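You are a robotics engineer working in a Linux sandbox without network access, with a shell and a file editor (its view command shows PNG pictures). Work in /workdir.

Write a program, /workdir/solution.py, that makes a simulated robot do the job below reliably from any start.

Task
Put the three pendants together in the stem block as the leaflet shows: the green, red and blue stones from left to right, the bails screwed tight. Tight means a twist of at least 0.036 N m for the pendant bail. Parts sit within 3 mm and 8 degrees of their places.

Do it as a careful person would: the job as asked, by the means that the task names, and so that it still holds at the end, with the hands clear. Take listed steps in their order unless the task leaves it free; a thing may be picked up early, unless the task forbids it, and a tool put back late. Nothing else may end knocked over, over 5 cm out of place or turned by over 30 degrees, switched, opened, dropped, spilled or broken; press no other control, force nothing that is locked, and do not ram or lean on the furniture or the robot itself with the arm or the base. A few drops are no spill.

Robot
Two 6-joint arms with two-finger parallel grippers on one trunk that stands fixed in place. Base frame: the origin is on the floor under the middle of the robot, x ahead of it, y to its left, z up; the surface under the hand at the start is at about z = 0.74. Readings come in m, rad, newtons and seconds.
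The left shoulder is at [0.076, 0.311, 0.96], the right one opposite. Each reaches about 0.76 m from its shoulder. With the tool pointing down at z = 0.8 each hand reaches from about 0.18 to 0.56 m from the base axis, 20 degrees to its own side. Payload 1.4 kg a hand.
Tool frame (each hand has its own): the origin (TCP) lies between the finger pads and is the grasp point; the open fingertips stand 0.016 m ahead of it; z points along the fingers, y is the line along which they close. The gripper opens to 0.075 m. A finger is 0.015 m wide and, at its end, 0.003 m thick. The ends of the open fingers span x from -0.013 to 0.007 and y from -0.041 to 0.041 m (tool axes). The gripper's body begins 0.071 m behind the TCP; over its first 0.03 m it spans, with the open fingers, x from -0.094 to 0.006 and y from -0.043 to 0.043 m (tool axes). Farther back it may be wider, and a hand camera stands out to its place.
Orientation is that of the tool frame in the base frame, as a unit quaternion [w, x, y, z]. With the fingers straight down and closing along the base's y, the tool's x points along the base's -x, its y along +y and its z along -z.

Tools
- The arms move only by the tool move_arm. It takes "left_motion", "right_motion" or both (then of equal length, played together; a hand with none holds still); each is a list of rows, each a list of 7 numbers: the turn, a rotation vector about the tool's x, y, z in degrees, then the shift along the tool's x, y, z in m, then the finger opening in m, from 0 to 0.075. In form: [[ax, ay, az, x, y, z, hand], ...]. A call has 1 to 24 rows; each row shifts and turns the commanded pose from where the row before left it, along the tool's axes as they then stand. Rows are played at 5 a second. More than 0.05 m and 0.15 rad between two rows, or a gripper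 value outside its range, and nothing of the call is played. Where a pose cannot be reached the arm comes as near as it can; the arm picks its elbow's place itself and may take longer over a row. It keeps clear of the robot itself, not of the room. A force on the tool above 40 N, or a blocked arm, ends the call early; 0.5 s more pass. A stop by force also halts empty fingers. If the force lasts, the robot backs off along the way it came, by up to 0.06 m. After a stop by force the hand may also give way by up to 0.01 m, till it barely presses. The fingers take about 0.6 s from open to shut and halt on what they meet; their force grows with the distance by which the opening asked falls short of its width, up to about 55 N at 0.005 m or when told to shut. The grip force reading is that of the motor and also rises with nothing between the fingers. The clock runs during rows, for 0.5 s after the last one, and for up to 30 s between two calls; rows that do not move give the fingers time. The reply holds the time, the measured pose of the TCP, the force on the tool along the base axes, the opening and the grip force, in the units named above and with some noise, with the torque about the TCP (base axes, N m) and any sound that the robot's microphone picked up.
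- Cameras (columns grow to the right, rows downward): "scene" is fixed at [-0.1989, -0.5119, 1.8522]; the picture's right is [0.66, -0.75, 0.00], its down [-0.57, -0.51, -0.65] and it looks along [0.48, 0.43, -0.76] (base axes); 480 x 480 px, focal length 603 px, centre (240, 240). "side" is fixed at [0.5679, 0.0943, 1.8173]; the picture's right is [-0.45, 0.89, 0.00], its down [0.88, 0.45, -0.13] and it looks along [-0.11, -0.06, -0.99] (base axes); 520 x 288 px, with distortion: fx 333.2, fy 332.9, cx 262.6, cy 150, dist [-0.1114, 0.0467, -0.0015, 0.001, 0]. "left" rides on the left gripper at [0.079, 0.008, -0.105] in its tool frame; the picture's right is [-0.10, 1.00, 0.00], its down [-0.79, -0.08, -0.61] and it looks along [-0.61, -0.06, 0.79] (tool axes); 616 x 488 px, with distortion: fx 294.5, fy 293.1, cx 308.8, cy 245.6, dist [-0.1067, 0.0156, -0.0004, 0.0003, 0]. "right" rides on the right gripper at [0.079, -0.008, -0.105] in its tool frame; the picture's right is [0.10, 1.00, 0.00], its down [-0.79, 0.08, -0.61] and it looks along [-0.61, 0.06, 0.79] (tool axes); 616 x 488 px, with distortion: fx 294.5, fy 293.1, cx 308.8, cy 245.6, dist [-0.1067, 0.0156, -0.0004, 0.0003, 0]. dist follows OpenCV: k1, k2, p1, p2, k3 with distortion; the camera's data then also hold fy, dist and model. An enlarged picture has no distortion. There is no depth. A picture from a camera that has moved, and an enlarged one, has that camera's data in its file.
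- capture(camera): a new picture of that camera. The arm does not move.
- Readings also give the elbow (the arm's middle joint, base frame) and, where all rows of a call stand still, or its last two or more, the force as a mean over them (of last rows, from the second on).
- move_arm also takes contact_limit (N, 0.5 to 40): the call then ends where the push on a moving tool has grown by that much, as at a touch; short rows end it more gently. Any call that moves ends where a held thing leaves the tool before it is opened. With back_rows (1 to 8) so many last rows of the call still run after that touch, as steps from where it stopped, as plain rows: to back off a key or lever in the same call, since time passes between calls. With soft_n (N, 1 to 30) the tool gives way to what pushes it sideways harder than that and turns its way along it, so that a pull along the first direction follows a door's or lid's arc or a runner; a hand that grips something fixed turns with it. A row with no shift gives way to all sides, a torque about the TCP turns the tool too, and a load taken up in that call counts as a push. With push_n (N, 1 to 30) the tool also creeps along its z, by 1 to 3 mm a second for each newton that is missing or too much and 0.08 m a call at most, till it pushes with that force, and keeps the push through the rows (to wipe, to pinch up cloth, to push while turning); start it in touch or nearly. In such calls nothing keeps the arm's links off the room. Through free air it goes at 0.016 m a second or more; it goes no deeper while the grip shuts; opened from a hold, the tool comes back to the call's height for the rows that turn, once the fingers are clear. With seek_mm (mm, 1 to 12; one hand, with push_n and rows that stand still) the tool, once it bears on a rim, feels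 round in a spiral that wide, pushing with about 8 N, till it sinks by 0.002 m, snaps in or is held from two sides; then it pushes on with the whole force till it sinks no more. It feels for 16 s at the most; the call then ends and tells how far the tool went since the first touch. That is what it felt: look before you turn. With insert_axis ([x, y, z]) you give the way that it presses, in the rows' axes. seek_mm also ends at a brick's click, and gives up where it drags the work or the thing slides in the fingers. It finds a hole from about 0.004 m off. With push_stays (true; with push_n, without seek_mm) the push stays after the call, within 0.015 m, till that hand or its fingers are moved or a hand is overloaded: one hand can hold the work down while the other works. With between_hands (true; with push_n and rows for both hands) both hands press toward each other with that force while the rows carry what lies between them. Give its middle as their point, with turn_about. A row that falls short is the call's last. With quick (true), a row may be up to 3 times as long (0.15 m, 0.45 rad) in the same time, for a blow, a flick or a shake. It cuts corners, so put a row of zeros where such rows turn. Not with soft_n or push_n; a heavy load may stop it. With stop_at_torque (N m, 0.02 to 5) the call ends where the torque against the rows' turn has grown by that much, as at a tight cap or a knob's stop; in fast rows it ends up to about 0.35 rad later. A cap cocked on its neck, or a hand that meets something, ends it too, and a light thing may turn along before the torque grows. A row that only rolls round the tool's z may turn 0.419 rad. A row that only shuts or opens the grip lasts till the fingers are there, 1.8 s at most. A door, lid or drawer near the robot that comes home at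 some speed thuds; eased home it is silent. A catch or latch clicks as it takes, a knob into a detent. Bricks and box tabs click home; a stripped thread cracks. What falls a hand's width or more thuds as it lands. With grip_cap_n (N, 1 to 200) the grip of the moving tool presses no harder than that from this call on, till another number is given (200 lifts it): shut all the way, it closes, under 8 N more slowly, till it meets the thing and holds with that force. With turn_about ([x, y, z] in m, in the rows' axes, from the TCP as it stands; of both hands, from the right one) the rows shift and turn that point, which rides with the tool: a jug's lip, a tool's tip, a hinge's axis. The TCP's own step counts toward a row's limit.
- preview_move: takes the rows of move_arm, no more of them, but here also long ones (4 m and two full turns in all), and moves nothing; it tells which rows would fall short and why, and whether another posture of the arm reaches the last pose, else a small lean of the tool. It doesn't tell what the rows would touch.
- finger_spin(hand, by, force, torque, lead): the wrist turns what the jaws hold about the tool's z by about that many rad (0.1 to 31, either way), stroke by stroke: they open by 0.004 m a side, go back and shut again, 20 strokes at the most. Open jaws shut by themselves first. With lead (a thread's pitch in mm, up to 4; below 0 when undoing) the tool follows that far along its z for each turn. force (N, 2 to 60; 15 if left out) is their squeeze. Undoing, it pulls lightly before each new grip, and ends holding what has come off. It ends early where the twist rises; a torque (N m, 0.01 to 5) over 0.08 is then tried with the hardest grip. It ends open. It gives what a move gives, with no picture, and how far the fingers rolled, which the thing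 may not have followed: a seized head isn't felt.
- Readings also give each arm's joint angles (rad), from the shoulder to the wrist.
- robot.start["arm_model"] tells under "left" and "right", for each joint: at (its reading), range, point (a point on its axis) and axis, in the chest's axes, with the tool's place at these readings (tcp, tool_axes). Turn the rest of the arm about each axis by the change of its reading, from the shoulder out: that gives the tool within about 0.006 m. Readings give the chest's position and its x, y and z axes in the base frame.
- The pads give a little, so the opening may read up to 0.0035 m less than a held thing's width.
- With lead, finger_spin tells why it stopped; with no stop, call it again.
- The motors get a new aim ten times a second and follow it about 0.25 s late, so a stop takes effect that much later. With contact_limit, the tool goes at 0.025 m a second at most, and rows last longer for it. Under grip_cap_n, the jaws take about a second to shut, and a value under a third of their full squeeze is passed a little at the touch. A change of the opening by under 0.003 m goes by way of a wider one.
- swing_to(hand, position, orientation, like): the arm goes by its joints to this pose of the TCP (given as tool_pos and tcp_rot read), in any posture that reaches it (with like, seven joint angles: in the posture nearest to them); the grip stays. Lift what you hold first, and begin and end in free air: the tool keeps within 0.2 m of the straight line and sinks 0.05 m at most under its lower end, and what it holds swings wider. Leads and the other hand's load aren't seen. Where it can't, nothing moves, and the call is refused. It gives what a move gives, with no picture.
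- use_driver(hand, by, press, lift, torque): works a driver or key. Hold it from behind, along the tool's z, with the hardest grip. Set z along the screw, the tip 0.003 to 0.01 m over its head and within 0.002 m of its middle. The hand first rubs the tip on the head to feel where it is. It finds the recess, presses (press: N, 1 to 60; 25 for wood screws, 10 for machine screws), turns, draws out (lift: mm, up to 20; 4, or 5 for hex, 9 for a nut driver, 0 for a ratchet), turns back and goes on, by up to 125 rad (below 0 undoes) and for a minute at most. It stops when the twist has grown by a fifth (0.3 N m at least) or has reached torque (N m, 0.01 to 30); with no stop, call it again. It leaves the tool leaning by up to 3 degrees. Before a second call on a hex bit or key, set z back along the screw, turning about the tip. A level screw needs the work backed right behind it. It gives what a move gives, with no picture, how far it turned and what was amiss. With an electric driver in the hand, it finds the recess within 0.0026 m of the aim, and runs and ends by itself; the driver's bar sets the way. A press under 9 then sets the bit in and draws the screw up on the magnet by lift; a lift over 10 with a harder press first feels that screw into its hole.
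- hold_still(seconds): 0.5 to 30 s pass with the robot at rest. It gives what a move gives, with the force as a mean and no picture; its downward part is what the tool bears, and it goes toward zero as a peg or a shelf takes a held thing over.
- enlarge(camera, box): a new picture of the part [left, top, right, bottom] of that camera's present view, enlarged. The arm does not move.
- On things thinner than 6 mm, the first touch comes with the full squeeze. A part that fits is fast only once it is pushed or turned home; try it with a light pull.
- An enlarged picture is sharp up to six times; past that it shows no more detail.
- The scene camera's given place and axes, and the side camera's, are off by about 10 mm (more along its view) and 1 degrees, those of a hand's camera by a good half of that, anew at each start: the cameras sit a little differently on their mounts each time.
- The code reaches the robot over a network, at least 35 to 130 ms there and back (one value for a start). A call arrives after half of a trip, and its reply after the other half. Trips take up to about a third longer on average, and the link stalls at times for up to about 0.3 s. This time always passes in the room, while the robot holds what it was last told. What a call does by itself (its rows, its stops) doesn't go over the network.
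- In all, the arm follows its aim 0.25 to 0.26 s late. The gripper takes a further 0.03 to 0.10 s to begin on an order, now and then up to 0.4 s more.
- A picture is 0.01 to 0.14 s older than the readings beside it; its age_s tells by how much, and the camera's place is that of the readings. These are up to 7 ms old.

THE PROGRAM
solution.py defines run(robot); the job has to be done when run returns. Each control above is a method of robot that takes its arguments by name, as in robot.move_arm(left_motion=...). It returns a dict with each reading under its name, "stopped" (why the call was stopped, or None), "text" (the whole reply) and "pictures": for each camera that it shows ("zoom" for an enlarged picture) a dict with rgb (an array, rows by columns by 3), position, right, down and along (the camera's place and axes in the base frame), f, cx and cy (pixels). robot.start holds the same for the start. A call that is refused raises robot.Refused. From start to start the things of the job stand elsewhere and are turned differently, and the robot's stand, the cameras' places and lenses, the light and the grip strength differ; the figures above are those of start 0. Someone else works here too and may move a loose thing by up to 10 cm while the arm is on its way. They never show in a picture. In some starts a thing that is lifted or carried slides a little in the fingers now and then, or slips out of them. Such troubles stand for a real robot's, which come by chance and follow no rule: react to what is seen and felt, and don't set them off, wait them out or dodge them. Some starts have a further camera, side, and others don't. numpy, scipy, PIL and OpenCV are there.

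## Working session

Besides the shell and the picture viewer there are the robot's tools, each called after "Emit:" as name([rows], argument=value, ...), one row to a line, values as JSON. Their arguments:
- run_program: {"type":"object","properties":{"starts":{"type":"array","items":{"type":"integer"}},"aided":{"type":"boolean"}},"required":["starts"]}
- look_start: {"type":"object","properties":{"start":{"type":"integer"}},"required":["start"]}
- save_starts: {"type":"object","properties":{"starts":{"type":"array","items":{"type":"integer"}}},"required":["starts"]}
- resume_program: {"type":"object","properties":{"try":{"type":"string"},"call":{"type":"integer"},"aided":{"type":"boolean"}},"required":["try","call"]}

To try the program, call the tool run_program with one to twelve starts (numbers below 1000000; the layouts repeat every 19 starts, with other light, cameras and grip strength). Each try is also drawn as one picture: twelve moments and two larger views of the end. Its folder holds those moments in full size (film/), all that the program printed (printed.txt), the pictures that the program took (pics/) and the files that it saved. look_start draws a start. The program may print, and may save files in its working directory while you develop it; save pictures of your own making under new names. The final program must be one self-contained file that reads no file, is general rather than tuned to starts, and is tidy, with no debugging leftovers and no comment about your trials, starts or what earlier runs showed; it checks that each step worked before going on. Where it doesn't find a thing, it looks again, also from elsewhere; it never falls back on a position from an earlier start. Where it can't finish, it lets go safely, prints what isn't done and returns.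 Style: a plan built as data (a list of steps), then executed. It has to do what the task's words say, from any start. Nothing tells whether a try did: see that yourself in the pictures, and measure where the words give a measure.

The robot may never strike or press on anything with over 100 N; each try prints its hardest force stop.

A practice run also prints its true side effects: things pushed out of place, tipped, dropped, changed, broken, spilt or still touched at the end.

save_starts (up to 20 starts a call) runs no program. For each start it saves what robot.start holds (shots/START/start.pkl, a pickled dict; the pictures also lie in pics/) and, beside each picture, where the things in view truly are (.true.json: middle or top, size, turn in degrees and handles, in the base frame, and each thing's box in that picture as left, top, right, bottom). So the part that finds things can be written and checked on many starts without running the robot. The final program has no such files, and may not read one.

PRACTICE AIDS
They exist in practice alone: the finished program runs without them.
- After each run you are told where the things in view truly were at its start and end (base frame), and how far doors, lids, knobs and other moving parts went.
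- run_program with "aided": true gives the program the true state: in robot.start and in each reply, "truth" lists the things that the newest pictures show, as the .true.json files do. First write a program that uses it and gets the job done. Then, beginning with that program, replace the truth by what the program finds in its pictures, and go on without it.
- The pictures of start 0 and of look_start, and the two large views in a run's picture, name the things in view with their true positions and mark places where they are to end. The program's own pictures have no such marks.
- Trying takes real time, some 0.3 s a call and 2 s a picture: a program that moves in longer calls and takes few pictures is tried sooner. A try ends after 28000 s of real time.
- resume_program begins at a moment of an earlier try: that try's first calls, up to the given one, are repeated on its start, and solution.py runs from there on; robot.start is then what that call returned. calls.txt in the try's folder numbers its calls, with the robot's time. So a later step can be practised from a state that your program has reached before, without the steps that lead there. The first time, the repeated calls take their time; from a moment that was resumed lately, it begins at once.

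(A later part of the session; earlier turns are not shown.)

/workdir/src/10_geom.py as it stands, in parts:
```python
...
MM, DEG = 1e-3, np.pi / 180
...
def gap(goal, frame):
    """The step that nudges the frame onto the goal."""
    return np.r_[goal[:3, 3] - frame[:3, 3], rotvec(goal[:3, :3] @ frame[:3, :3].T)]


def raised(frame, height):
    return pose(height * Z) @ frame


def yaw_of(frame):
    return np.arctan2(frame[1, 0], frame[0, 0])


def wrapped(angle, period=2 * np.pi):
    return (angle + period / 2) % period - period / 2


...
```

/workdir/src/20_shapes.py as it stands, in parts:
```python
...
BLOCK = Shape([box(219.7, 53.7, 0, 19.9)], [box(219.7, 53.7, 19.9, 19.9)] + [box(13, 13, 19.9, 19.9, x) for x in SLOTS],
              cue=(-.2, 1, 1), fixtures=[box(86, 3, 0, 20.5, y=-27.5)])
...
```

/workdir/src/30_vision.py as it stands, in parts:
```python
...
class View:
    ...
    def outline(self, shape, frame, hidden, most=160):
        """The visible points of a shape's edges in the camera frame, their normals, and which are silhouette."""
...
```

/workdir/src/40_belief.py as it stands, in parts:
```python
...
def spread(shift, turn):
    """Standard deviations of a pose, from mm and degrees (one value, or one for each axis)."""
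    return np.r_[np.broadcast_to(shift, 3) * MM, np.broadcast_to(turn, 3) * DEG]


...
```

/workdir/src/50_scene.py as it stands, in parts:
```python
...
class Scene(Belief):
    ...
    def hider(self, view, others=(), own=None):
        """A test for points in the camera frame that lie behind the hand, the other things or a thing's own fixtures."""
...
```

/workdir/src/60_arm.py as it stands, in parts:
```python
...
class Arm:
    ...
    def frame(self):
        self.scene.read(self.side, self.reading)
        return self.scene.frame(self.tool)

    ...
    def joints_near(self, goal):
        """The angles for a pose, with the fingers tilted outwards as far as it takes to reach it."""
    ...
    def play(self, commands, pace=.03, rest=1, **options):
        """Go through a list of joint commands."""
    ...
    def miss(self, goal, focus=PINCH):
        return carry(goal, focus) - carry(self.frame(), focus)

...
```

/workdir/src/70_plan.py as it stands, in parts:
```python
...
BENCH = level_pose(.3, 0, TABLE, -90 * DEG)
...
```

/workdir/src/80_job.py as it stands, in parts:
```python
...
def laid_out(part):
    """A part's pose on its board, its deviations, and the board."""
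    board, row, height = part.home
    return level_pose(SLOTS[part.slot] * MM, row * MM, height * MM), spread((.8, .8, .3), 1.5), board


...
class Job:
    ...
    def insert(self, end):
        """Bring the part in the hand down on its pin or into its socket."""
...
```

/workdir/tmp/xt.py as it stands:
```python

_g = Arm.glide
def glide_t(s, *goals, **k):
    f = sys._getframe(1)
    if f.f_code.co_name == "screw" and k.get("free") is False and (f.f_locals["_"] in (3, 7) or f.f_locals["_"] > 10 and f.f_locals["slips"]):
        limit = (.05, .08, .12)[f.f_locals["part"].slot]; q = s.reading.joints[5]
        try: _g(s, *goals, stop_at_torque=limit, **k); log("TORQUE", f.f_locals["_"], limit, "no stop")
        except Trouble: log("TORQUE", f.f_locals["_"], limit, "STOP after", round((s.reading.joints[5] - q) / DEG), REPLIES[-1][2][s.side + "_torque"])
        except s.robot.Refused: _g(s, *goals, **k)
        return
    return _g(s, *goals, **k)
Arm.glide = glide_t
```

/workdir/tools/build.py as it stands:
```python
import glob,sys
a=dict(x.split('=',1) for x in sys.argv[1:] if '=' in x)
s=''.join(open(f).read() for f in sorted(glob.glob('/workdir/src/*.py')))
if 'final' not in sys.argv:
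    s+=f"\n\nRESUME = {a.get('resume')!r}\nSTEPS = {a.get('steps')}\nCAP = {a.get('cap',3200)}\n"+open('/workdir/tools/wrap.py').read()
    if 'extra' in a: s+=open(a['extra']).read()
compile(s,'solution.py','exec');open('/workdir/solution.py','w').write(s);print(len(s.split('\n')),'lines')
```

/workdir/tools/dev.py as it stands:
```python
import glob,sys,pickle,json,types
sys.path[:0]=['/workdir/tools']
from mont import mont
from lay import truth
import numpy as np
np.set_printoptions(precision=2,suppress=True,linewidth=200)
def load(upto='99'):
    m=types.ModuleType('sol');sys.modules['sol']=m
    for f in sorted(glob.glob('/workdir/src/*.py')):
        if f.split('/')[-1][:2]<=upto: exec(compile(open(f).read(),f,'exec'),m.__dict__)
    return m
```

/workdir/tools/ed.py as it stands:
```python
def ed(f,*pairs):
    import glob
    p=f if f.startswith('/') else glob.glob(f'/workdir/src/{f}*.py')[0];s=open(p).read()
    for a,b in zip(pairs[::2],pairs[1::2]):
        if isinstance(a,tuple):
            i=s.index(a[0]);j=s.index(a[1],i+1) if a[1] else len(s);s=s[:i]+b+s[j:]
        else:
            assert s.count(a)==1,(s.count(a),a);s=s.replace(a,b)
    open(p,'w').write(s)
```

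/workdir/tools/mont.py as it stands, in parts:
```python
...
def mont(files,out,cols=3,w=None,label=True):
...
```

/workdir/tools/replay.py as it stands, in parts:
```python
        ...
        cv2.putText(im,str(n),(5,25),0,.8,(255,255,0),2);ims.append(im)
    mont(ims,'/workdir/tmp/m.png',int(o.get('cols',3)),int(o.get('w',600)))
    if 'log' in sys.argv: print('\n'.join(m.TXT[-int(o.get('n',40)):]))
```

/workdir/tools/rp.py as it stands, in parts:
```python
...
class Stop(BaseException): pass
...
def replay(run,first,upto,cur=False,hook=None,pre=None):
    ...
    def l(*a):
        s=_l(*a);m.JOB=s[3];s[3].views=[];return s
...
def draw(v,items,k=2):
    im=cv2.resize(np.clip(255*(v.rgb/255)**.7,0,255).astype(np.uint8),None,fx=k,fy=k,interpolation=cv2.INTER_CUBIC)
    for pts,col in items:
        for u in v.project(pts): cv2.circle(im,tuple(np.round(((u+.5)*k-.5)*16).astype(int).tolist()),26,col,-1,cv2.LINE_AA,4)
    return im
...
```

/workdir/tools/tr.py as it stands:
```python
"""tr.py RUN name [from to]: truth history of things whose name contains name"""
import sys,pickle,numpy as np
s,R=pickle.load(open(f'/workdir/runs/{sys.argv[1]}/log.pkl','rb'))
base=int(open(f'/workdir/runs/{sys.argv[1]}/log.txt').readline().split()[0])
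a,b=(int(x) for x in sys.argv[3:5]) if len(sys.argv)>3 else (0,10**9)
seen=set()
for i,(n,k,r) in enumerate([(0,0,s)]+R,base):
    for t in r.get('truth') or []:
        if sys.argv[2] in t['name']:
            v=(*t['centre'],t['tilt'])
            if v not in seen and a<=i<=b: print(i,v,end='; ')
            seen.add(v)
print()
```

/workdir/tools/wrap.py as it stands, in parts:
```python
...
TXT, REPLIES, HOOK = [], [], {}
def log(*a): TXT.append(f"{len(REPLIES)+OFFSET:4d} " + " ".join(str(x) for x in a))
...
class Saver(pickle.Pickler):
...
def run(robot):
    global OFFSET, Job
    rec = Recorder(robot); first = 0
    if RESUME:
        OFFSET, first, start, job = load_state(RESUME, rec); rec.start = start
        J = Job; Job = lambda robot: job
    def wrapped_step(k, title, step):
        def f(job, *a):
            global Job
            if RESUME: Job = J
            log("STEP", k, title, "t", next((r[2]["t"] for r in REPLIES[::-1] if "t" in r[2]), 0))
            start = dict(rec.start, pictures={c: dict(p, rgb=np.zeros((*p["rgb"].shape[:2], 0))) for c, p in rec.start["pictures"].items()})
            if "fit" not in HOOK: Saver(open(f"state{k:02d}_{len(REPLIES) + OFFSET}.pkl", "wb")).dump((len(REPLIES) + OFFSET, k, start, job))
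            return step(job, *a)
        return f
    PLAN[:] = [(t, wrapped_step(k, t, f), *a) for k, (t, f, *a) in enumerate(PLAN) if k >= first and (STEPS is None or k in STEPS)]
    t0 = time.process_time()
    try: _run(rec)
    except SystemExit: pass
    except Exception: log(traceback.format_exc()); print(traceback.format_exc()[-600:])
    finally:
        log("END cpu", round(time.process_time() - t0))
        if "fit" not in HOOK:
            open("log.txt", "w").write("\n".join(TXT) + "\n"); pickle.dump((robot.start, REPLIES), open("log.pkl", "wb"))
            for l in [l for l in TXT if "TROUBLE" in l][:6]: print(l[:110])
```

```bash
cd /workdir && W=150 tools/lg 027_start117 152 200 'fit ' | head -32; echo; W=150 tools/lg 027_start106 105 275 'fit (left|right) board|fit block: none|travel' | cut -c1-120 | awk '$1<175 || $1>220'
```

```text
 152 = block in None [306. 39.3 740.] axis [0. 0.] yaw -95.1
 153 glide r miss [0.4 -0.8 -0.] [0.3 0. 0.] z 9.0 F [-0.8, -0.6, 0.7] Tz 0.03 w 70.0
 155 grip r (0,) -> 55.1 54.9
 162 grip r (0.07,) -> 70.1 0.0
 163 glide r miss [0.3 -0.4 -1.3] [-0.2 0.2 -0.1] z 100.1 F [-2.0, -3.5, -2.8] Tz -0.01 w 70.1
 164 = block in None [307.5 32. 740.] axis [0. 0.] yaw -94.6
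 165 travel r [307.5 32.4 801.] tilt 0 miss [0.1 -1.9 0.2] w 70.1
 166 = block in None [307.4 32. 740.] axis [0. 0.] yaw -94.6
 167 glide r miss [0.7 -1.9 0.5] [-0.3 0.1 -0.1] z 28.5 F [0.6, 0.4, 1.3] Tz 0.0 w 70.1
 168 = block in None [307.4 31.9 740.] axis [0. 0.] yaw -94.6
 169 glide r miss [-0. -0.5 -0.6] [-0.1 0. -0.1] z 9.6 F [0.6, 0.1, 1.8] Tz 0.0 w 70.1
 171 grip r (0,) -> 55.1 54.4
 177 grip r (0.07,) -> 70.1 0.1
 178 glide r miss [1.4 -0.7 -1.4] [0.1 -0.1 -0.2] z 100.7 F [-0.5, -0.1, -1.3] Tz 0.03 w 70.1
 179 = block in None [307.4 31.8 740.] axis [0. 0.] yaw -94.5
 180 travel r [307.4 32.2 801.] tilt 0 miss [0.4 -0.6 -0.9] w 70.1
 181 = block in None [307.5 31.8 740.] axis [0. 0.] yaw -94.6
 182 glide r miss [1.3 0.5 0.1] [0.1 -0.1 -0.2] z 28.9 F [-0.2, -0.8, 1.3] Tz 0.01 w 70.1
 183 = block in None [307.4 31.7 740.] axis [0. 0.] yaw -94.6
 184 glide r miss [0.7 -0.4 0.2] [0.1 -0.1 -0.2] z 8.8 F [-0.9, 1.1, 1.4] Tz 0.0 w 70.1
 186 grip r (0,) -> 55.1 54.9
 192 grip r (0.07,) -> 70.1 0.0
 193 glide r miss [1.4 0. -0.5] [-0.1 0. -0.1] z 99.2 F [0.5, -0.4, -1.6] Tz 0.0 w 70.1
 194 = block in None [307.4 31.8 740.] axis [0. 0.] yaw -94.6
 195 travel r [307.4 32.2 801.] tilt 0 miss [0.6 -0.7 -0.1] w 70.1
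 196 = block in None [307.4 31.7 740.] axis [0. 0.] yaw -94.6
 197 glide r miss [1.2 0.7 0.8] [0.1 -0.2 -0.1] z 28.2 F [-0.2, -0.7, 1.9] Tz 0.0 w 70.1
 198 = block in None [307.4 31.7 740.] axis [0. 0.] yaw -94.6
 199 glide r miss [1. -0.9 0.7] [-0. -0.1 -0.2] z 8.3 F [-0.2, 0.3, 1.8] Tz 0.01 w 70.1

 106 fit block: sup 0.92 sur 4.1 d [1.8 -1.6 -0.5] [-0.1 -0.1 0.2] 
 108 = discover middle bail False
 108 = discover middle bail False
 108 = discover middle bail False
 108 identify middle bail [603.9 234.6 750.] False
 113 = discover red stone False
 113 fit red stone: sup 0.97 sur 0.8 d [-0.3 -0.7 0.4] [-0.3 0.2 -0.8] 
 113 fit red stone: sup 0.97 sur 1.0 d [-0.3 -0.9 0.2] [-0.1 0.2 -6.3] 
 113 fit red stone: sup 0.97 sur 0.9 d [-0. 0. 0.4] [-0.3 0.2 0.] 
 113 fit red stone: sup 0.99 sur 0.6 d [-0.1 -0.4 0.1] [-0.1 0.3 -0.] 
 113 = discover red stone True [373.5 381. 746.4] tilt 0.1 yaw 0
 113 identify red stone [374.4 378.1 750.] True [373.5 381. 746.4] 0.1
 118 = discover middle bail False
 118 = discover middle bail False
 118 = discover middle bail False
 118 identify middle bail [594.8 257.1 750.] False
 122 = discover middle bail False
 122 = discover middle bail False
 122 = discover middle bail False
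 122 identify middle bail [600.3 335. 750.] False
 126 = discover middle bail False
 126 = discover middle bail False
 126 = discover middle bail False
 126 identify middle bail [604.4 411.6 750.] False
 131 = discover middle bail False
 131 = discover middle bail False
 131 = discover middle bail False
 131 identify middle bail [615.8 364. 750.] False
 135 = discover middle bail False
 135 = discover middle bail False
 135 = discover middle bail False
 135 identify middle bail [608.3 286.3 750.] False
 137 fit block: sup 1.00 sur 2.1 d [0.1 -0.5 0.5] [-0. -0. -0.] 
 139 fit block: sup 0.51 sur 1.9 d [0.7 -0.6 -0.] [-0. -0.1 0.1] REJ
 139 = discover middle bail False
 139 = discover middle bail False
 139 = discover middle bail False
 139 identify middle bail [603.6 206. 750.] False
 143 = discover middle bail False
 143 = discover middle bail False
 143 = discover middle bail False
 143 identify middle bail [622.9 326.5 750.] False
 147 fit block: sup 0.88 sur 2.2 d [0.9 -0.9 -0.1] [-0. -0.1 0.1] 
 147 = discover middle bail False
 147 = discover middle bail False
 147 = discover middle bail False
 147 identify middle bail [612.3 247.2 750.] False
 149 fit block: sup 0.96 sur 1.2 d [0.2 -0.2 -0.2] [-0.1 0. 0.] 
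 152 fit block: sup 0.93 sur 0.6 d [0.3 -0. 0.2] [-0. 0. 0.] 
 152 = discover middle bail False
 152 identify middle bail [531. -34.3 750.] False
 154 fit block: sup 0.96 sur 0.4 d [0.3 0. 0.] [0. -0.1 -0.] 
 157 fit block: sup 0.92 sur 1.0 d [-0.7 0.1 0.3] [0.1 0.1 -0.1] 
 157 = discover middle bail False
 157 = discover middle bail False
 157 identify middle bail [618. 81.1 750.] False
 164 = discover middle bail False
 164 fit middle bail: sup 0.92 sur 0.7 d [0.3 0.6 0.3] [-0.2 0.1 -5.2] 
 164 fit middle bail: sup 0.89 sur 2.3 d [0.1 -1.2 0.1] [-0.3 0.4 5.6] 
 164 = discover middle bail True [458.3 -163.3 761.1] tilt 0.1 yaw 28
 164 identify middle bail [464.9 -181.1 750.] True [458.3 -163.3 761.1] 0.1
 169 = discover right bail False
 169 fit right bail: sup 0.93 sur 0.9 d [0.5 -0.4 0.1] [0.2 0.2 7.6] 
 169 fit right bail: sup 0.83 sur 2.0 d [-0.3 1.2 0.1] [-0.2 -0. 5.2] 
 169 = discover right bail True [442.4 -246.7 761.1] tilt 0.1 yaw 100
 169 identify right bail [445.6 -255.3 750.] True [442.4 -246.7 761.1] 0.1
 169 STEP 2 bring the block near t 405.6
 172 fit block: sup 0.03 sur 0.7 d [-1.1 0.4 -0.8] [-0. 0.1 0.1] REJ
 172 fit block: sup 0.04 sur 0.4 d [-0.6 0.1 -0.3] [-0.1 0.8 0.7] REJ
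 172 fit block: sup 0.04 sur 1.7 d [-4.1 -1.1 -1.1] [-11.2 7.5 0.] REJ
 172 = block in None [546.3 52.8 740.] axis [0. 0.] yaw 52.8
 172 TROUBLE the block is not where it was
 172 RECOVER
 174 grip r (0.075,) -> 74.9 0.2
 225 fit block: sup 0.88 sur 1.1 d [-0.2 -1.1 0.5] [-0.1 -0. -0.2] 
 225 fit block: sup 0.88 sur 0.6 d [-0.3 -1.1 0.6] [-0.1 0.1 -0.2] 
 225 = block in None [445.2 47.9 740.] axis [0. 0.] yaw 50.9
 226 glide l miss [0. 0.2 0.1] [0.1 -0.3 0.] z 28.9 F [0.4, 0.6, 1.4] Tz 0.02 w 70.1
 227 fit block: sup 0.77 sur 1.6 d [0.4 0.1 -0.7] [0. -0. 0.] 
 227 fit block: sup 0.88 sur 1.3 d [0.5 0.2 -1.] [0.6 0.2 0.1] 
 227 = block in None [445.2 47.9 740.] axis [0. 0.] yaw 50.9
 228 glide l miss [-0.8 -0.6 1.7] [-0.2 -0. -0.3] z 7.3 F [0.3, 0.2, 1.0] Tz -0.02 w 70.1
 230 grip l (0,) -> 55.2 58.5
 252 grip l (0.07,) -> 70.1 0.0
 253 glide l miss [-1.8 1.8 -1.2] [0.5 0.3 -0.1] z 98.6 F [-0.7, 0.2, -2.7] Tz 0.0 w 70.1
 254 fit block: sup 0.84 sur 0.9 d [1. -1.3 0.9] [-0.1 -0. 0.9] 
 254 fit block: sup 0.91 sur 0.6 d [0.7 -2.2 -0.6] [-0.6 0.1 1.1] 
 254 = block in None [305.8 -10.5 740.] axis [0. 0.] yaw -82.6
 254 STEP 3 fit the left stem t 578.5
 256 fit left stem: sup 0.11 sur 0.9 d [1.2 0.2 0.3] [-0.1 -0.5 -0.] REJ
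 256 fit left stem: sup 0.34 sur 5.6 d [5. -11.5 1.5] [6.5 2. -1.2] REJ
 256 fit left stem: sup 0.45 sur 4.5 d [1.7 -23. 0.7] [-13.4 -3.3 -17.4] REJ
 256 = left stem in left board [-70. 65. 34.7] axis [0. 0.] yaw 0.0
 256 TROUBLE the left stem is not where it was
 256 RECOVER
 258 grip l (0.0379,) -> 37.9 0.1
 259 glide l miss [-1.6 1.1 -1.7] [0.2 0.6 0.] z 100.2 F [-0.3, -0.1, -2.6] Tz -0.02 w 37.9
```

```bash
cd /workdir && python tools/tr.py 027_start106 block; python tools/tr.py 027_start106 'pendant stem' 0 300
```

```text
0 (0.548, 0.051, 0.75, 0); 170 (0.511, 0.048, 0.75, 0); 171 (0.448, 0.046, 0.75, 0); 231 (0.448, 0.046, 0.75, 1); 232 (0.438, 0.051, 0.75, 0); 233 (0.438, 0.045, 0.751, 1); 234 (0.427, 0.046, 0.75, 0); 235 (0.424, 0.048, 0.75, 0); 236 (0.418, 0.047, 0.75, 0); 237 (0.411, 0.043, 0.75, 0); 238 (0.408, 0.045, 0.75, 0); 239 (0.399, 0.042, 0.75, 0); 240 (0.394, 0.037, 0.75, 0); 241 (0.38, 0.022, 0.75, 1); 242 (0.361, 0.009, 0.751, 2); 243 (0.35, -0.001, 0.75, 1); 244 (0.343, -0.007, 0.75, 0); 245 (0.331, -0.013, 0.75, 0); 246 (0.325, -0.014, 0.75, 0); 247 (0.315, -0.014, 0.75, 0); 248 (0.306, -0.012, 0.75, 0); 
0 (0.59, 0.377, 0.774, 0); 0 (0.586, 0.308, 0.774, 0); 0 (0.582, 0.238, 0.774, 0); 
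```

```bash
cd /workdir && cat tools/st.py tools/rp.py; W=110 tools/lg 027_start106 60 75 'right board|block' | head -50
```

```text
import sys;sys.path.insert(0,'/workdir/tools')
from dev import *
def states(run,cur=False):
    d=f'/workdir/runs/{run}'
    m=types.ModuleType('sol');sys.modules['sol']=m
    src=open(d+'/solution.py').read()
    if cur: src=''.join(open(f).read() for f in sorted(glob.glob('/workdir/src/*.py')))+"\nRESUME=STEPS=None;CAP=1e9\n"+open('/workdir/tools/wrap.py').read()
    exec(compile(src,'sol','exec'),m.__dict__)
    return m,{int(f[-6:-4]):m.load_state(f,None) for f in sorted(glob.glob(d+'/state*.pkl'))}
if __name__=='__main__':
    m,S=states(sys.argv[1])
    for k,(n,_,_,job) in S.items():
        v=job.scene.values
        if 'block' not in v: continue
        print(k,n,*[f"{nm[:7]} {m.mm(v[nm][:2,3])} {m.yaw_of(v[nm])/m.DEG:.1f}" for nm in ('left board','right board','block')])
        for s in m.SIDES: print('    ',s[0],m.mm(m.gap(v[s,'base'],m.arm_base(s))),m.mm(v[s,'joints'][:18]),m.mm(m.gap(v[s,'camera'],m.camera_mount(s))))
"""rp.py RUN calls... [cur] [w=] [cols=] [crop=] [log] [n=] [frm=call]: replay from the nearest state; overlays -> tmp/m.png"""
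import sys,os;sys.path.insert(0,'/workdir/tools')
from dev import *
import cv2
from PIL import Image
class Stop(BaseException): pass
def source(d,cur):
    src=open(d+'/solution.py').read()
    if cur: src=''.join(open(f).read() for f in sorted(glob.glob('/workdir/src/*.py')))+src[src.index('\nRESUME = '):src.index('# ======== development')]+open('/workdir/tools/wrap.py').read()
    m=types.ModuleType('sol');sys.modules['sol']=m;exec(compile(src,'sol','exec'),m.__dict__);return m
def data(run):
    d=f'/workdir/runs/{run}';start,R=pickle.load(open(d+'/log.pkl','rb'))
    base=int(open(d+'/log.txt').readline().split()[0])
    ns=[base+k+1 for k,x in enumerate(R) if x[0]=='enlarge']
    files=dict(zip(ns,sorted(glob.glob(d+'/pics/*_zoom.png'),key=lambda f:int(f.split('/')[-1].split('_')[0]))[-len(ns):]))
    return d,start,R,base,files
def replay(run,first,upto,cur=False,hook=None,pre=None):
    d,start,R,base,files=data(run);m=source(d,cur);m.FILES=files
    S=sorted((m.load_state(f,None)[0],f) for f in glob.glob(d+'/state*.pkl'))
    n0,m.RESUME=[s for s in S if s[0]<first and not s[1].split('/')[-1].startswith('state01')][-1]
    class Robot:
        class Refused(Exception): pass
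        n=n0
        def __getattr__(s,name):
            def call(**k):
                if cur:
                    while name=='enlarge' and s.n-base<len(R) and R[s.n-base][0]!='enlarge':
                        s.n+=1;m.REPLIES.append(R[s.n-base-1]);a=R[s.n-base-1][1];side=a.get('hand') or ('left' if 'left_motion' in a else 'right')
                        arm=[x for x in m.JOB.arms if x.side==side][0];arm.note(R[s.n-base-1][2],arm.command)
                    if s.n-base<len(R) and s.n<upto and name!='enlarge' and R[s.n-base][0]=='enlarge':
                        m.REPLIES.pop() if m.REPLIES else setattr(m,'OFFSET',m.OFFSET-1);return [x[2] for x in R[:s.n-base] if x[0]!='enlarge'][-1]
                if s.n-base>=len(R) or s.n>=upto: raise Stop
                n,_,r=R[s.n-base];s.n+=1
                if (n=='enlarge')!=(name=='enlarge'): print('diverged at',s.n);raise Stop
                r=dict(r);r['pictures']={c:dict(p,rgb=np.array(Image.open(files[s.n]).convert('RGB'))) for c,p in r['pictures'].items()}
                return r
            return call
    rb=Robot();rb.start=start;m.HOOK['fit']=(lambda *a:hook(m,rb.n,*a)) if hook else (lambda *a:None);m.RB=rb
    _l=m.load_state
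    def l(*a):
        s=_l(*a);m.JOB=s[3];s[3].views=[];return s
    m.load_state=l
    if pre: pre(m)
    try: m.run(rb)
    except Stop: pass
    return m
def draw(v,items,k=2):
    im=cv2.resize(np.clip(255*(v.rgb/255)**.7,0,255).astype(np.uint8),None,fx=k,fy=k,interpolation=cv2.INTER_CUBIC)
    for pts,col in items:
        for u in v.project(pts): cv2.circle(im,tuple(np.round(((u+.5)*k-.5)*16).astype(int).tolist()),26,col,-1,cv2.LINE_AA,4)
    return im
if __name__=='__main__':
    o=dict(x.split('=') for x in sys.argv if '=' in x);calls=[int(x) for x in sys.argv[2:] if x.isdigit()];V={}
    def hook(m,n,sc,view,name,exp,f):
        if n in calls and f is not None and np.array_equal(view.rgb[::50,::50],np.array(Image.open(m.FILES[n]).convert('RGB'))[::50,::50]):
            h=sc.hider(view,sc.shapes,name);ok=f.merit>=.5
            V.setdefault(n,(view,[]))[1].append((view.outline(sc.shapes[name],f.frame,h,120)[0],(0,255,0) if ok else (255,0,0)))
    files=data(sys.argv[1])[4];calls=[min(k for k in files if k>=n) for n in calls]
    if 'raw' not in sys.argv: m=replay(sys.argv[1],int(o.get('frm',min(calls))),max(calls),'cur' in sys.argv,hook)
    ims=[]
    for n in calls:
        im=draw(*V[n]) if n in V else np.array(Image.open(files[n]).convert('RGB').resize((1232,976),Image.BICUBIC))
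        c=float(o.get('crop',1));H,W=im.shape[:2];im=im[int(H*(1-c)/2):int(H*(1+c)/2),int(W*(1-c)/2):int(W*(1+c)/2)].copy()
        cv2.putText(im,str(n),(5,int(50*c)),0,1.6*c,(255,255,0),2);ims.append(im)
    mont(ims,'/workdir/tmp/'+o.get('out','m')+'.png',int(o.get('cols',min(3,len(ims)))),int(o.get('w',600)))
    if 'log' in sys.argv: print('\n'.join(m.TXT[-int(o.get('n',40)):]))
 74 fit left board: sup 0.98 sur 3.5 d [-2.7 -0.4 12.5] [-0.3 4.3 0.6] 
 74 fit left board: sup 0.31 sur 1.3 d [2.7 -0.8 -5.2] [-0.4 1. 0.2] REJ
 74 fit left board: sup 0.56 sur 2.7 d [-8. -1.9 -12.] [-0.2 0.9 -0.2] REJ
 74 fit left board: sup 0.41 sur 3.6 d [3.2 8.7 -11.1] [0.9 1.5 0.3] REJ
 74 fit left board: sup 0.97 sur 2.4 d [1. 2.9 -9.3] [0.2 0.9 0.1] 
 74 fit left board: sup 0.65 sur 2.2 d [-7.5 -4.4 -4.3] [-0.7 0.3 -0.2] 
 74 fit left board: sup 0.47 sur 1.1 d [1.5 -1.7 0.7] [-0.3 -0.2 0.] REJ
 74 fit left board: sup 0.03 sur 0.2 d [0.2 -0.4 -0.2] [-0.1 -0. 0.] REJ
 74 fit left board: sup 0.40 sur 4.3 d [5.5 -17.6 -5.8] [-1.4 0.1 -0.] REJ
 74 fit left board: sup 0.56 sur 2.2 d [17.7 9.4 -20.2] [0. -0. 0.6] 
 74 fit left board: sup 0.94 sur 1.9 d [6.3 1.4 7.] [-0. -0.4 -0.2] 
 74 fit left board: sup 0.72 sur 0.7 d [0.7 -0.7 -0.6] [-0.2 -0.1 -0.] 
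 74 fit left board: sup 0.69 sur 1.6 d [-0.1 -4.2 0.8] [-0.6 0. -0.2] 
 74 fit left board: sup 0.81 sur 0.7 d [0.5 1.1 0.] [0.1 -0.1 -0.] 
 74 fit left board: sup 0.93 sur 0.7 d [-1.2 0.4 -1.1] [-0. 0.2 -0.] 
 74 fit left board: sup 0.47 sur 1.2 d [0. 2. 0.6] [0.1 -0.1 0.2] REJ
 74 fit left board: sup 0.84 sur 0.7 d [0.4 1. 0.6] [0.1 -0.1 0.1] 
 74 fit left board: sup 0.89 sur 0.3 d [-0.1 0.6 0.1] [0.1 0. 0.] 
 74 fit left board: sup 1.00 sur 0.6 d [-0.7 -0.3 2.1] [0.1 -0. 0.] 
 74 fit left board: sup 0.70 sur 0.5 d [0.1 0. -1.] [-0.1 0.1 0.] 
 74 fit left board: sup 0.93 sur 0.4 d [-0.3 -0. 0.6] [0.1 -0. 0.] 
 74 fit left board: sup 0.87 sur 0.7 d [-0.1 -0. 0.8] [0.1 0. -0.] 
 74 fit left board: sup 0.88 sur 0.4 d [0.3 -0. -0.3] [-0. 0. -0.] 
 74 fit left board: sup 0.77 sur 0.8 d [-0.3 0. 1.] [0.1 -0. 0.] 
 74 fit left board: sup 1.00 sur 0.1 d [0. 0. 0.1] [0. 0. -0.] 
 74 STEP 1 find the parts t 59.9
```

```bash
cd /workdir && cat > tmp/sv.py <<'E'
"""sv.py RUNS...: redo the survey offline with the current source, compare with the truth"""
import sys;sys.path.insert(0,'/workdir/tools')
from rp import *
def survey(run,hook=None,cur=True):
    d=f'/workdir/runs/{run}';n=int(glob.glob(d+'/state01_*.pkl')[0].split('_')[-1][:-4])
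    def pre(m): m.STEPS=[0]
    return replay(run,1,n,cur,hook,pre)
def errors(m):
    T=m.RB.start['truth'];sc=m.JOB.scene;out=[]
    for p in m.PARTS:
        if p.home and p.slot!=1 and p.kind is not m.LOWER_DOME:
            c=(sc.frame(p.home[0])@m.laid_out(p)[0])[:3,3];out.append(min((t['centre']-c for t in T if p.name.split()[-1] in t['name'] and 'block' not in t['name']),key=m.norm)[:2])
    b=[t for t in T if 'block' in t['name']][0];out.append((b['centre']-sc.frame('block')[:3,3])[:2])
    return (1e3*np.array(out)).round().astype(int).tolist(),round(m.wrapped(b['yaw']*m.DEG-m.yaw_of(sc.frame('block')))/m.DEG)
if __name__=='__main__':
    for run in [a for a in sys.argv[1:] if 'start' in a]:
        V={}
        def hook(m,n,sc,view,name,exp,f):
            if f is not None and 'pic' in sys.argv:
                h=sc.hider(view,sc.shapes,name);V.setdefault(id(view),(view,{}))[1][name]=(view.outline(sc.shapes[name],f.frame,h,200)[0],(0,255,0) if f.merit>=.5 else (255,0,0))
        m=survey(run,hook)
        fits=[l for l in m.TXT if ' fit ' in l]
        print(run,*errors(m),'rej',sum('REJ' in l for l in fits),'of',len(fits),'sur',max(float(l.split('sur ')[1].split()[0]) for l in fits),[l for l in m.TXT if 'TROUBLE' in l or 'Trace' in l],flush=True)
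        if 'log' in sys.argv: print('\n'.join(l[:100] for l in fits))
        if 'pic' in sys.argv: mont([draw(v,list(i.values())) for v,i in list(V.values())[:6]],'/workdir/tmp/m.png',3,600)
E
python tmp/sv.py 027_start106 pic
```

```text
027_start106 [[131, -8], [130, -9], [1, 0], [1, 0], [1, 0]] 0 rej 7 of 72 sur 4.8 []
```

View /workdir/tmp/m.png

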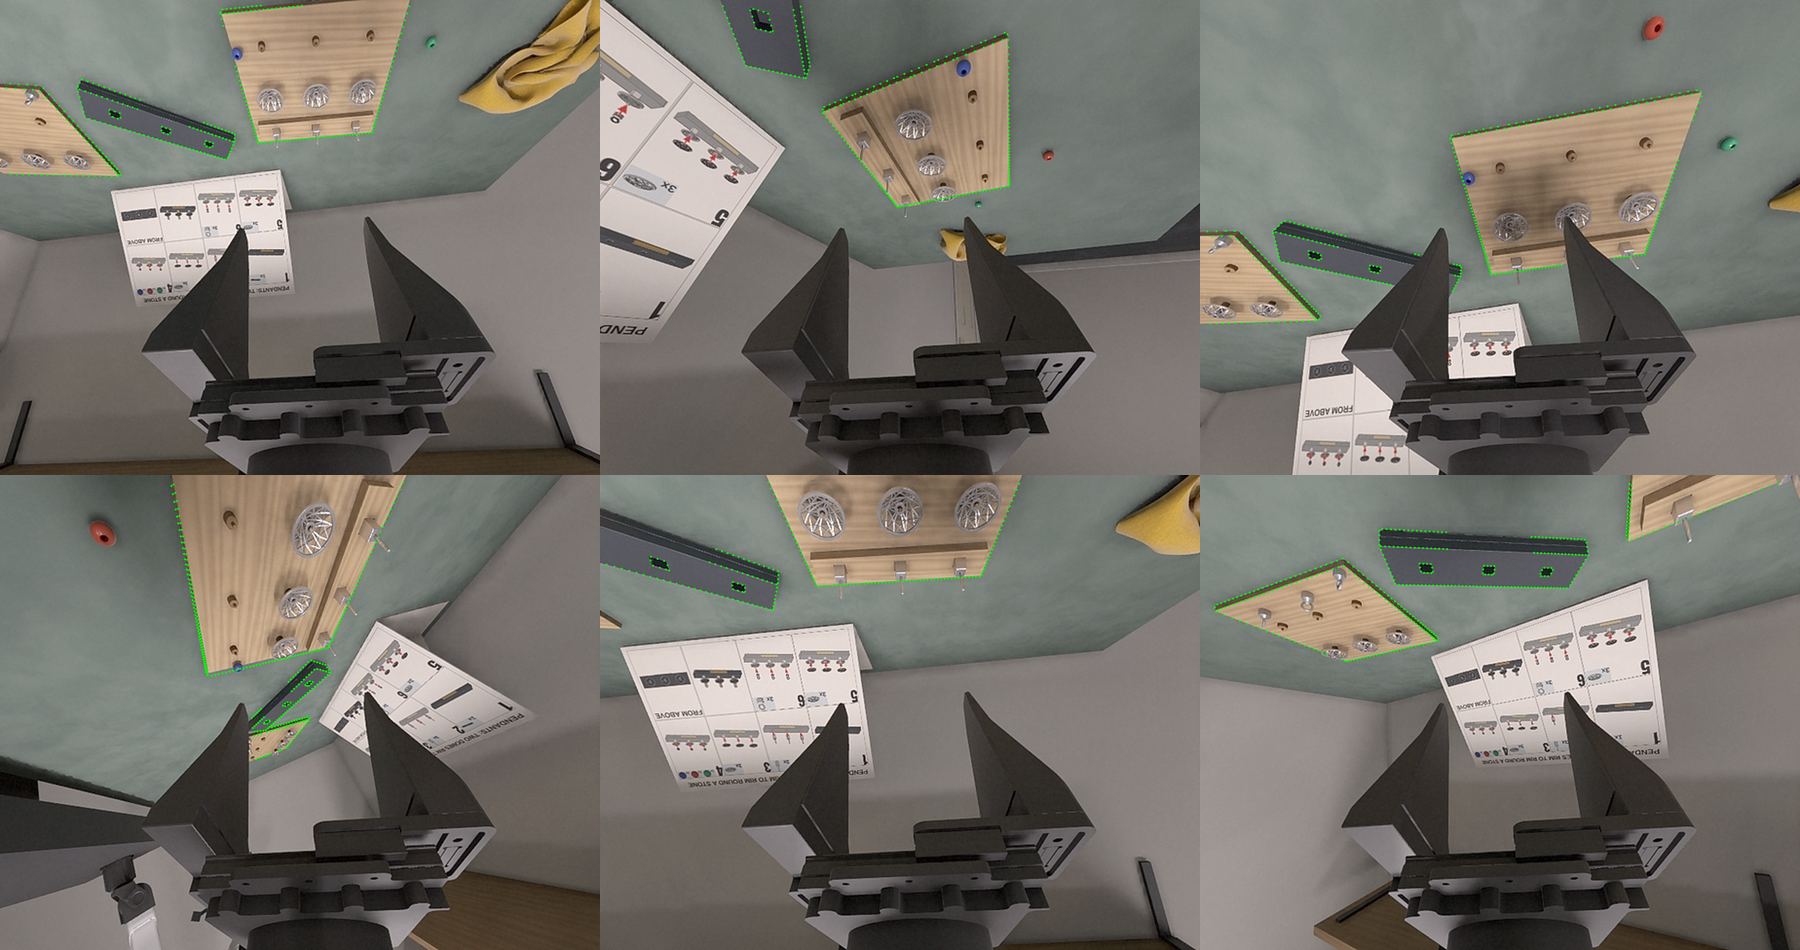

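```bash
cd /workdir && python - <<'E'
import sys;sys.path.insert(0,'tools')
from ed import ed
ed('50','for yaw in np.arange(-180, 0, 5) * DEG:','for yaw in (np.arange(-180, 0, 5) if shape is BLOCK else np.arange(-125, -54, 5)) * DEG:')
ed('80','''                for frame in route[1:count] + 2 * [route[count - 1]]:
''','''                for frame in route[1:count] + 6 * [route[count - 1]]:
''','''                    aim = arm.joints_near(raised(goal, np.clip(MM - arm.miss(goal)[2], 0, 5 * MM)))  # never bear down on it
                    arm.play([aim + np.clip(.8 * (arm.command - arm.reading.joints), -.08, .08)], pace=.012, rest=0)
''','''                    aim = arm.joints_near(raised(goal, np.clip(MM - arm.miss(goal)[2], 0, 5 * MM)))  # never bear down on it
                    arm.play([aim + np.clip(.85 * (arm.command - arm.reading.joints), -.1, .1)], pace=.012, rest=0)
                    if (np.abs(gap(route[count - 1], scene.frame("block"))) < spread(5, 3)).all():
                        break
''')
E
python - <<'E'
import pickle,numpy as np
np.set_printoptions(precision=3,suppress=True,linewidth=200)
s,R=pickle.load(open('/workdir/runs/027_start117/log.pkl','rb'))
for i in [*range(130,140),*range(154,160),*range(170,175)]:
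    n,k,r=R[i];side='left' if 'left_motion' in k else 'right'
    print(i+1,side,r[side+'_tool_pos'],r[side+'_force'],np.sum(k[side+'_motion'],0)[3:6],len(k[side+'_motion']))
E
```

```text
131 left [0.3624, 0.0674, 0.7672] [7.8, -4.5, -8.3] [ 0.    -0.012  0.   ] 2
132 left [0.3504, 0.0622, 0.7674] [6.9, -1.6, -8.0] [-0.008 -0.014  0.002] 2
133 left [0.3371, 0.0575, 0.7673] [7.9, -2.9, -6.2] [-0.003 -0.012  0.001] 2
134 left [0.3251, 0.0532, 0.7674] [9.1, -2.4, -6.8] [-0.012 -0.011  0.004] 2
135 left [0.3122, 0.041, 0.7677] [6.8, 1.1, -3.2] [-0.02  -0.009  0.006] 2
136 left [0.3093, 0.0374, 0.7673] [2.3, 9.7, -4.2] [-0.017  0.003  0.005] 2
137 left [0.3052, 0.0303, 0.7678] [0.4, 11.3, -1.6] [-0.022  0.005  0.007] 2
138 left [0.3039, 0.0225, 0.7678] [2.5, 10.7, 1.4] [-0.021  0.01   0.006] 3
139 left [0.3046, 0.0226, 0.7675] [-2.3, 13.7, 1.6] [-0.007  0.009  0.001] 1
140 left [0.3047, 0.0224, 0.7677] [1.8, 9.4, 2.8] [ 0.  0. -0.] 1
155 right [0.3083, 0.0439, 0.7626] [-1.7, -3.9, 0.0] [0. 0. 0.] 2
156 right [0.3095, 0.0427, 0.7625] [3.5, 6.6, 1.1] [ 0.012 -0.001 -0.001] 2
157 right [0.3091, 0.0404, 0.7623] [3.1, 10.9, -0.5] [ 0.021 -0.001 -0.001] 2
158 right [0.3096, 0.0361, 0.7618] [2.1, 13.3, -2.1] [ 0.027 -0.001 -0.001] 3
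159 right [0.3105, 0.0328, 0.7615] [1.1, 11.6, -3.1] [ 0.011 -0.005 -0.   ] 1
160 right [0.3112, 0.0312, 0.7616] [1.3, 13.0, -2.0] [ 0.002 -0.004  0.001] 1
171 right [0.3092, 0.0374, 0.7632] [0.2, 0.0, 1.8] [0. 0. 0.] 2
172 right [0.3104, 0.0355, 0.7636] [4.5, 7.2, -0.2] [ 0.012 -0.001 -0.001] 1
173 right [0.3103, 0.0332, 0.7632] [2.9, 10.7, -1.8] [ 0.02  -0.001 -0.001] 2
174 right [0.3103, 0.032, 0.7627] [-2.1, 3.4, -4.5] [ 0.014 -0.    -0.001] 2
175 right [0.3106, 0.0316, 0.7629] [-0.1, 10.4, -3.5] [ 0.008 -0.002 -0.001] 1
```

```bash
cd /workdir && python - <<'E'
import sys;sys.path.insert(0,'tools')
from ed import ed
ed('80','''        for _ in range(8):
            if (np.abs(gap(BENCH, scene.frame("block"))) < leeway).all() or''','''        for slack in np.linspace(1, 2.4, 8):
            if (np.abs(gap(BENCH, scene.frame("block"))) < slack * leeway).all() or''')
E
time (python tmp/sv.py 027_start10{6,7,8,9} 027_start11{0,1} & python tmp/sv.py 027_start11{2,3,7,8} 027_start12{0,1}; wait); for d in runs/027*; do echo $d $(grep -c 'identify.*True' $d/log.txt) $(grep -c 'identify.*False' $d/log.txt) $(grep 'identify.*True' $d/log.txt | awk '{printf "%s ",$NF}'); done
```

```text
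027_start112 [[1, 3], [2, 3], [3, 3], [3, 3], [3, 2]] 0 rej 1 of 73 sur 2.7 []
027_start106 [[1, -2], [2, -1], [1, -2], [1, -2], [2, -2]] 0 rej 3 of 72 sur 3.2 []
027_start113 [[6, -4], [5, -4], [3, -4], [3, -4], [5, -5]] -1 rej 0 of 74 sur 1.6 []
027_start107 [[1, 1], [2, 1], [3, 1], [3, 1], [2, 1]] 0 rej 2 of 72 sur 1.9 []
027_start117 [[4, 0], [4, 0], [3, 0], [3, 0], [5, -1]] 0 rej 0 of 73 sur 2.6 []
027_start108 [[3, -1], [4, -1], [2, -1], [1, -1], [2, -1]] 0 rej 0 of 68 sur 1.7 []
027_start118 [[2, -4], [2, -4], [0, -3], [-2, -3], [1, -3]] -1 rej 4 of 72 sur 1.6 []
027_start109 [[1, 5], [2, 5], [5, 4], [5, 5], [4, 3]] 0 rej 1 of 73 sur 3.6 []
027_start120 [[2, 0], [1, 0], [0, 0], [0, 0], [2, 1]] 0 rej 1 of 75 sur 2.3 []
027_start110 [[-2, 6], [0, 7], [4, 7], [6, 7], [2, 6]] 1 rej 0 of 73 sur 1.6 []
027_start121 [[3, 4], [4, 4], [6, 3], [7, 3], [6, 2]] 0 rej 1 of 72 sur 2.2 []
027_start111 [[3, -3], [2, -2], [0, -3], [0, -3], [2, -3]] 0 rej 0 of 72 sur 1.9 []
runs/027_start106 7 14 0.1 0.0 0.1 0.1 0.1 0.1 0.2
runs/027_start107 6 0 0.0 0.1 0.1 0.1 0.1 0.1
runs/027_start108 6 0 0.0 0.0 0.1 0.1 0.1 0.1
runs/027_start109 6 2 0.0 0.0 0.0 0.1 0.1 0.0
runs/027_start110 6 0 0.1 0.0 0.0 0.2 0.1 0.2
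runs/027_start111 6 0 0.1 0.0 0.0 0.1 0.1 0.1
runs/027_start112 6 0 0.0 0.1 0.0 0.2 0.1 0.1
runs/027_start113 6 0 0.0 0.1 5.5 0.0 0.2 0.1
runs/027_start117 6 0 0.0 0.0 0.1 0.0 0.0 0.1
runs/027_start118 6 0 0.0 0.0 0.0 0.2 87.8 0.1
runs/027_start120 6 0 0.1 0.1 82.2 0.1 0.1 0.1
runs/027_start121 6 0 0.0 0.0 0.0 0.1 0.2 0.0
real	1m32.116s
user	2m59.864s
sys	0m1.808s
```

```bash
cd /workdir && sed -i 's/print(traceback.format_exc()\[-600:\])/print(traceback.format_exc()[-120:])/' tools/wrap.py && ls runs/026_start103/state* | tr '\n' ' ' | sed 's#runs/026_start103/##g'; cat > tmp/smoke.py <<'E'
import sys;sys.path.insert(0,'/workdir/tools')
from rp import *
run=sys.argv[1]
S={int(f.split('state')[1][:2]):int(f.split('_')[-1][:-4]) for f in glob.glob(f'runs/{run}/state*')}
for k in map(int,sys.argv[2:]):
    m=replay(run,S[k]+1,S[k]+min(45,S[k+1]-S[k]),True)
    print(k,len(m.TXT),[l[-300:] for l in m.TXT if 'TROUBLE' in l or 'Trace' in l],m.TXT[-2][:90])
E
(python tmp/smoke.py 026_start103 2 3 18 & python tmp/smoke.py 026_start103 15 21; wait); python tools/build.py cap=4500 extra=tmp/xt.py
```

```text
state00.pkl state01.pkl state02.pkl state03.pkl state04.pkl state05.pkl state06.pkl state07.pkl state08.pkl state09.pkl state10.pkl state11.pkl state12.pkl state13.pkl state14.pkl state15.pkl state16.pkl state17.pkl state18.pkl state19.pkl state20.pkl state21.pkl state22.pkl state23.pkl state24.pkl 1801 lines
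Traceback (most recent call last):
Traceback (most recent call last):
  File "/workdir/tmp/smoke.py", line 4, in <module>
    S={int(f.split('state')[1][:2]):int(f.split('_')[-1][:-4]) for f in glob.glob(f'runs/{run}/state*')}
                                    ~~~^^^^^^^^^^^^^^^^^^^^^^^
  File "/workdir/tmp/smoke.py", line 4, in <module>
    S={int(f.split('state')[1][:2]):int(f.split('_')[-1][:-4]) for f in glob.glob(f'runs/{run}/state*')}
                                    ~~~^^^^^^^^^^^^^^^^^^^^^^^
ValueError: invalid literal for int() with base 10: 'start103/state01'
ValueError: invalid literal for int() with base 10: 'start103/state01'
```

```bash
cd /workdir && sed -i "s/^S=.*/S={int(l.split()[2]):int(l.split()[0]) for l in open(f'runs\/{run}\/log.txt') if ' STEP ' in l}/" tmp/smoke.py && (python tmp/smoke.py 026_start103 2 3 18 & python tmp/smoke.py 026_start103 15 21; wait) 2>&1 | cut -c1-400
```

```text
2 19 [' 132 TROUBLE the block is not in the fingers']  133   travel l [ 394.9  285.7 1040. ] tilt 25 miss [ 149.5 -134.    90.5] w 75.0
3 64 []  171 STEP 4 fit the middle stem t 263.6
18 63 []  874   grip l (0.03,) -> 29.5 0.1
15 86 [' 691 TROUBLE the middle bail is not where it was']  701   travel l [440. 250. 870.] tilt 0 miss [116.3 159.4  51.1] w 11.8
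21 10 [] 1250 STEP 22 check the pendant with the middle bail t 2258.8
```

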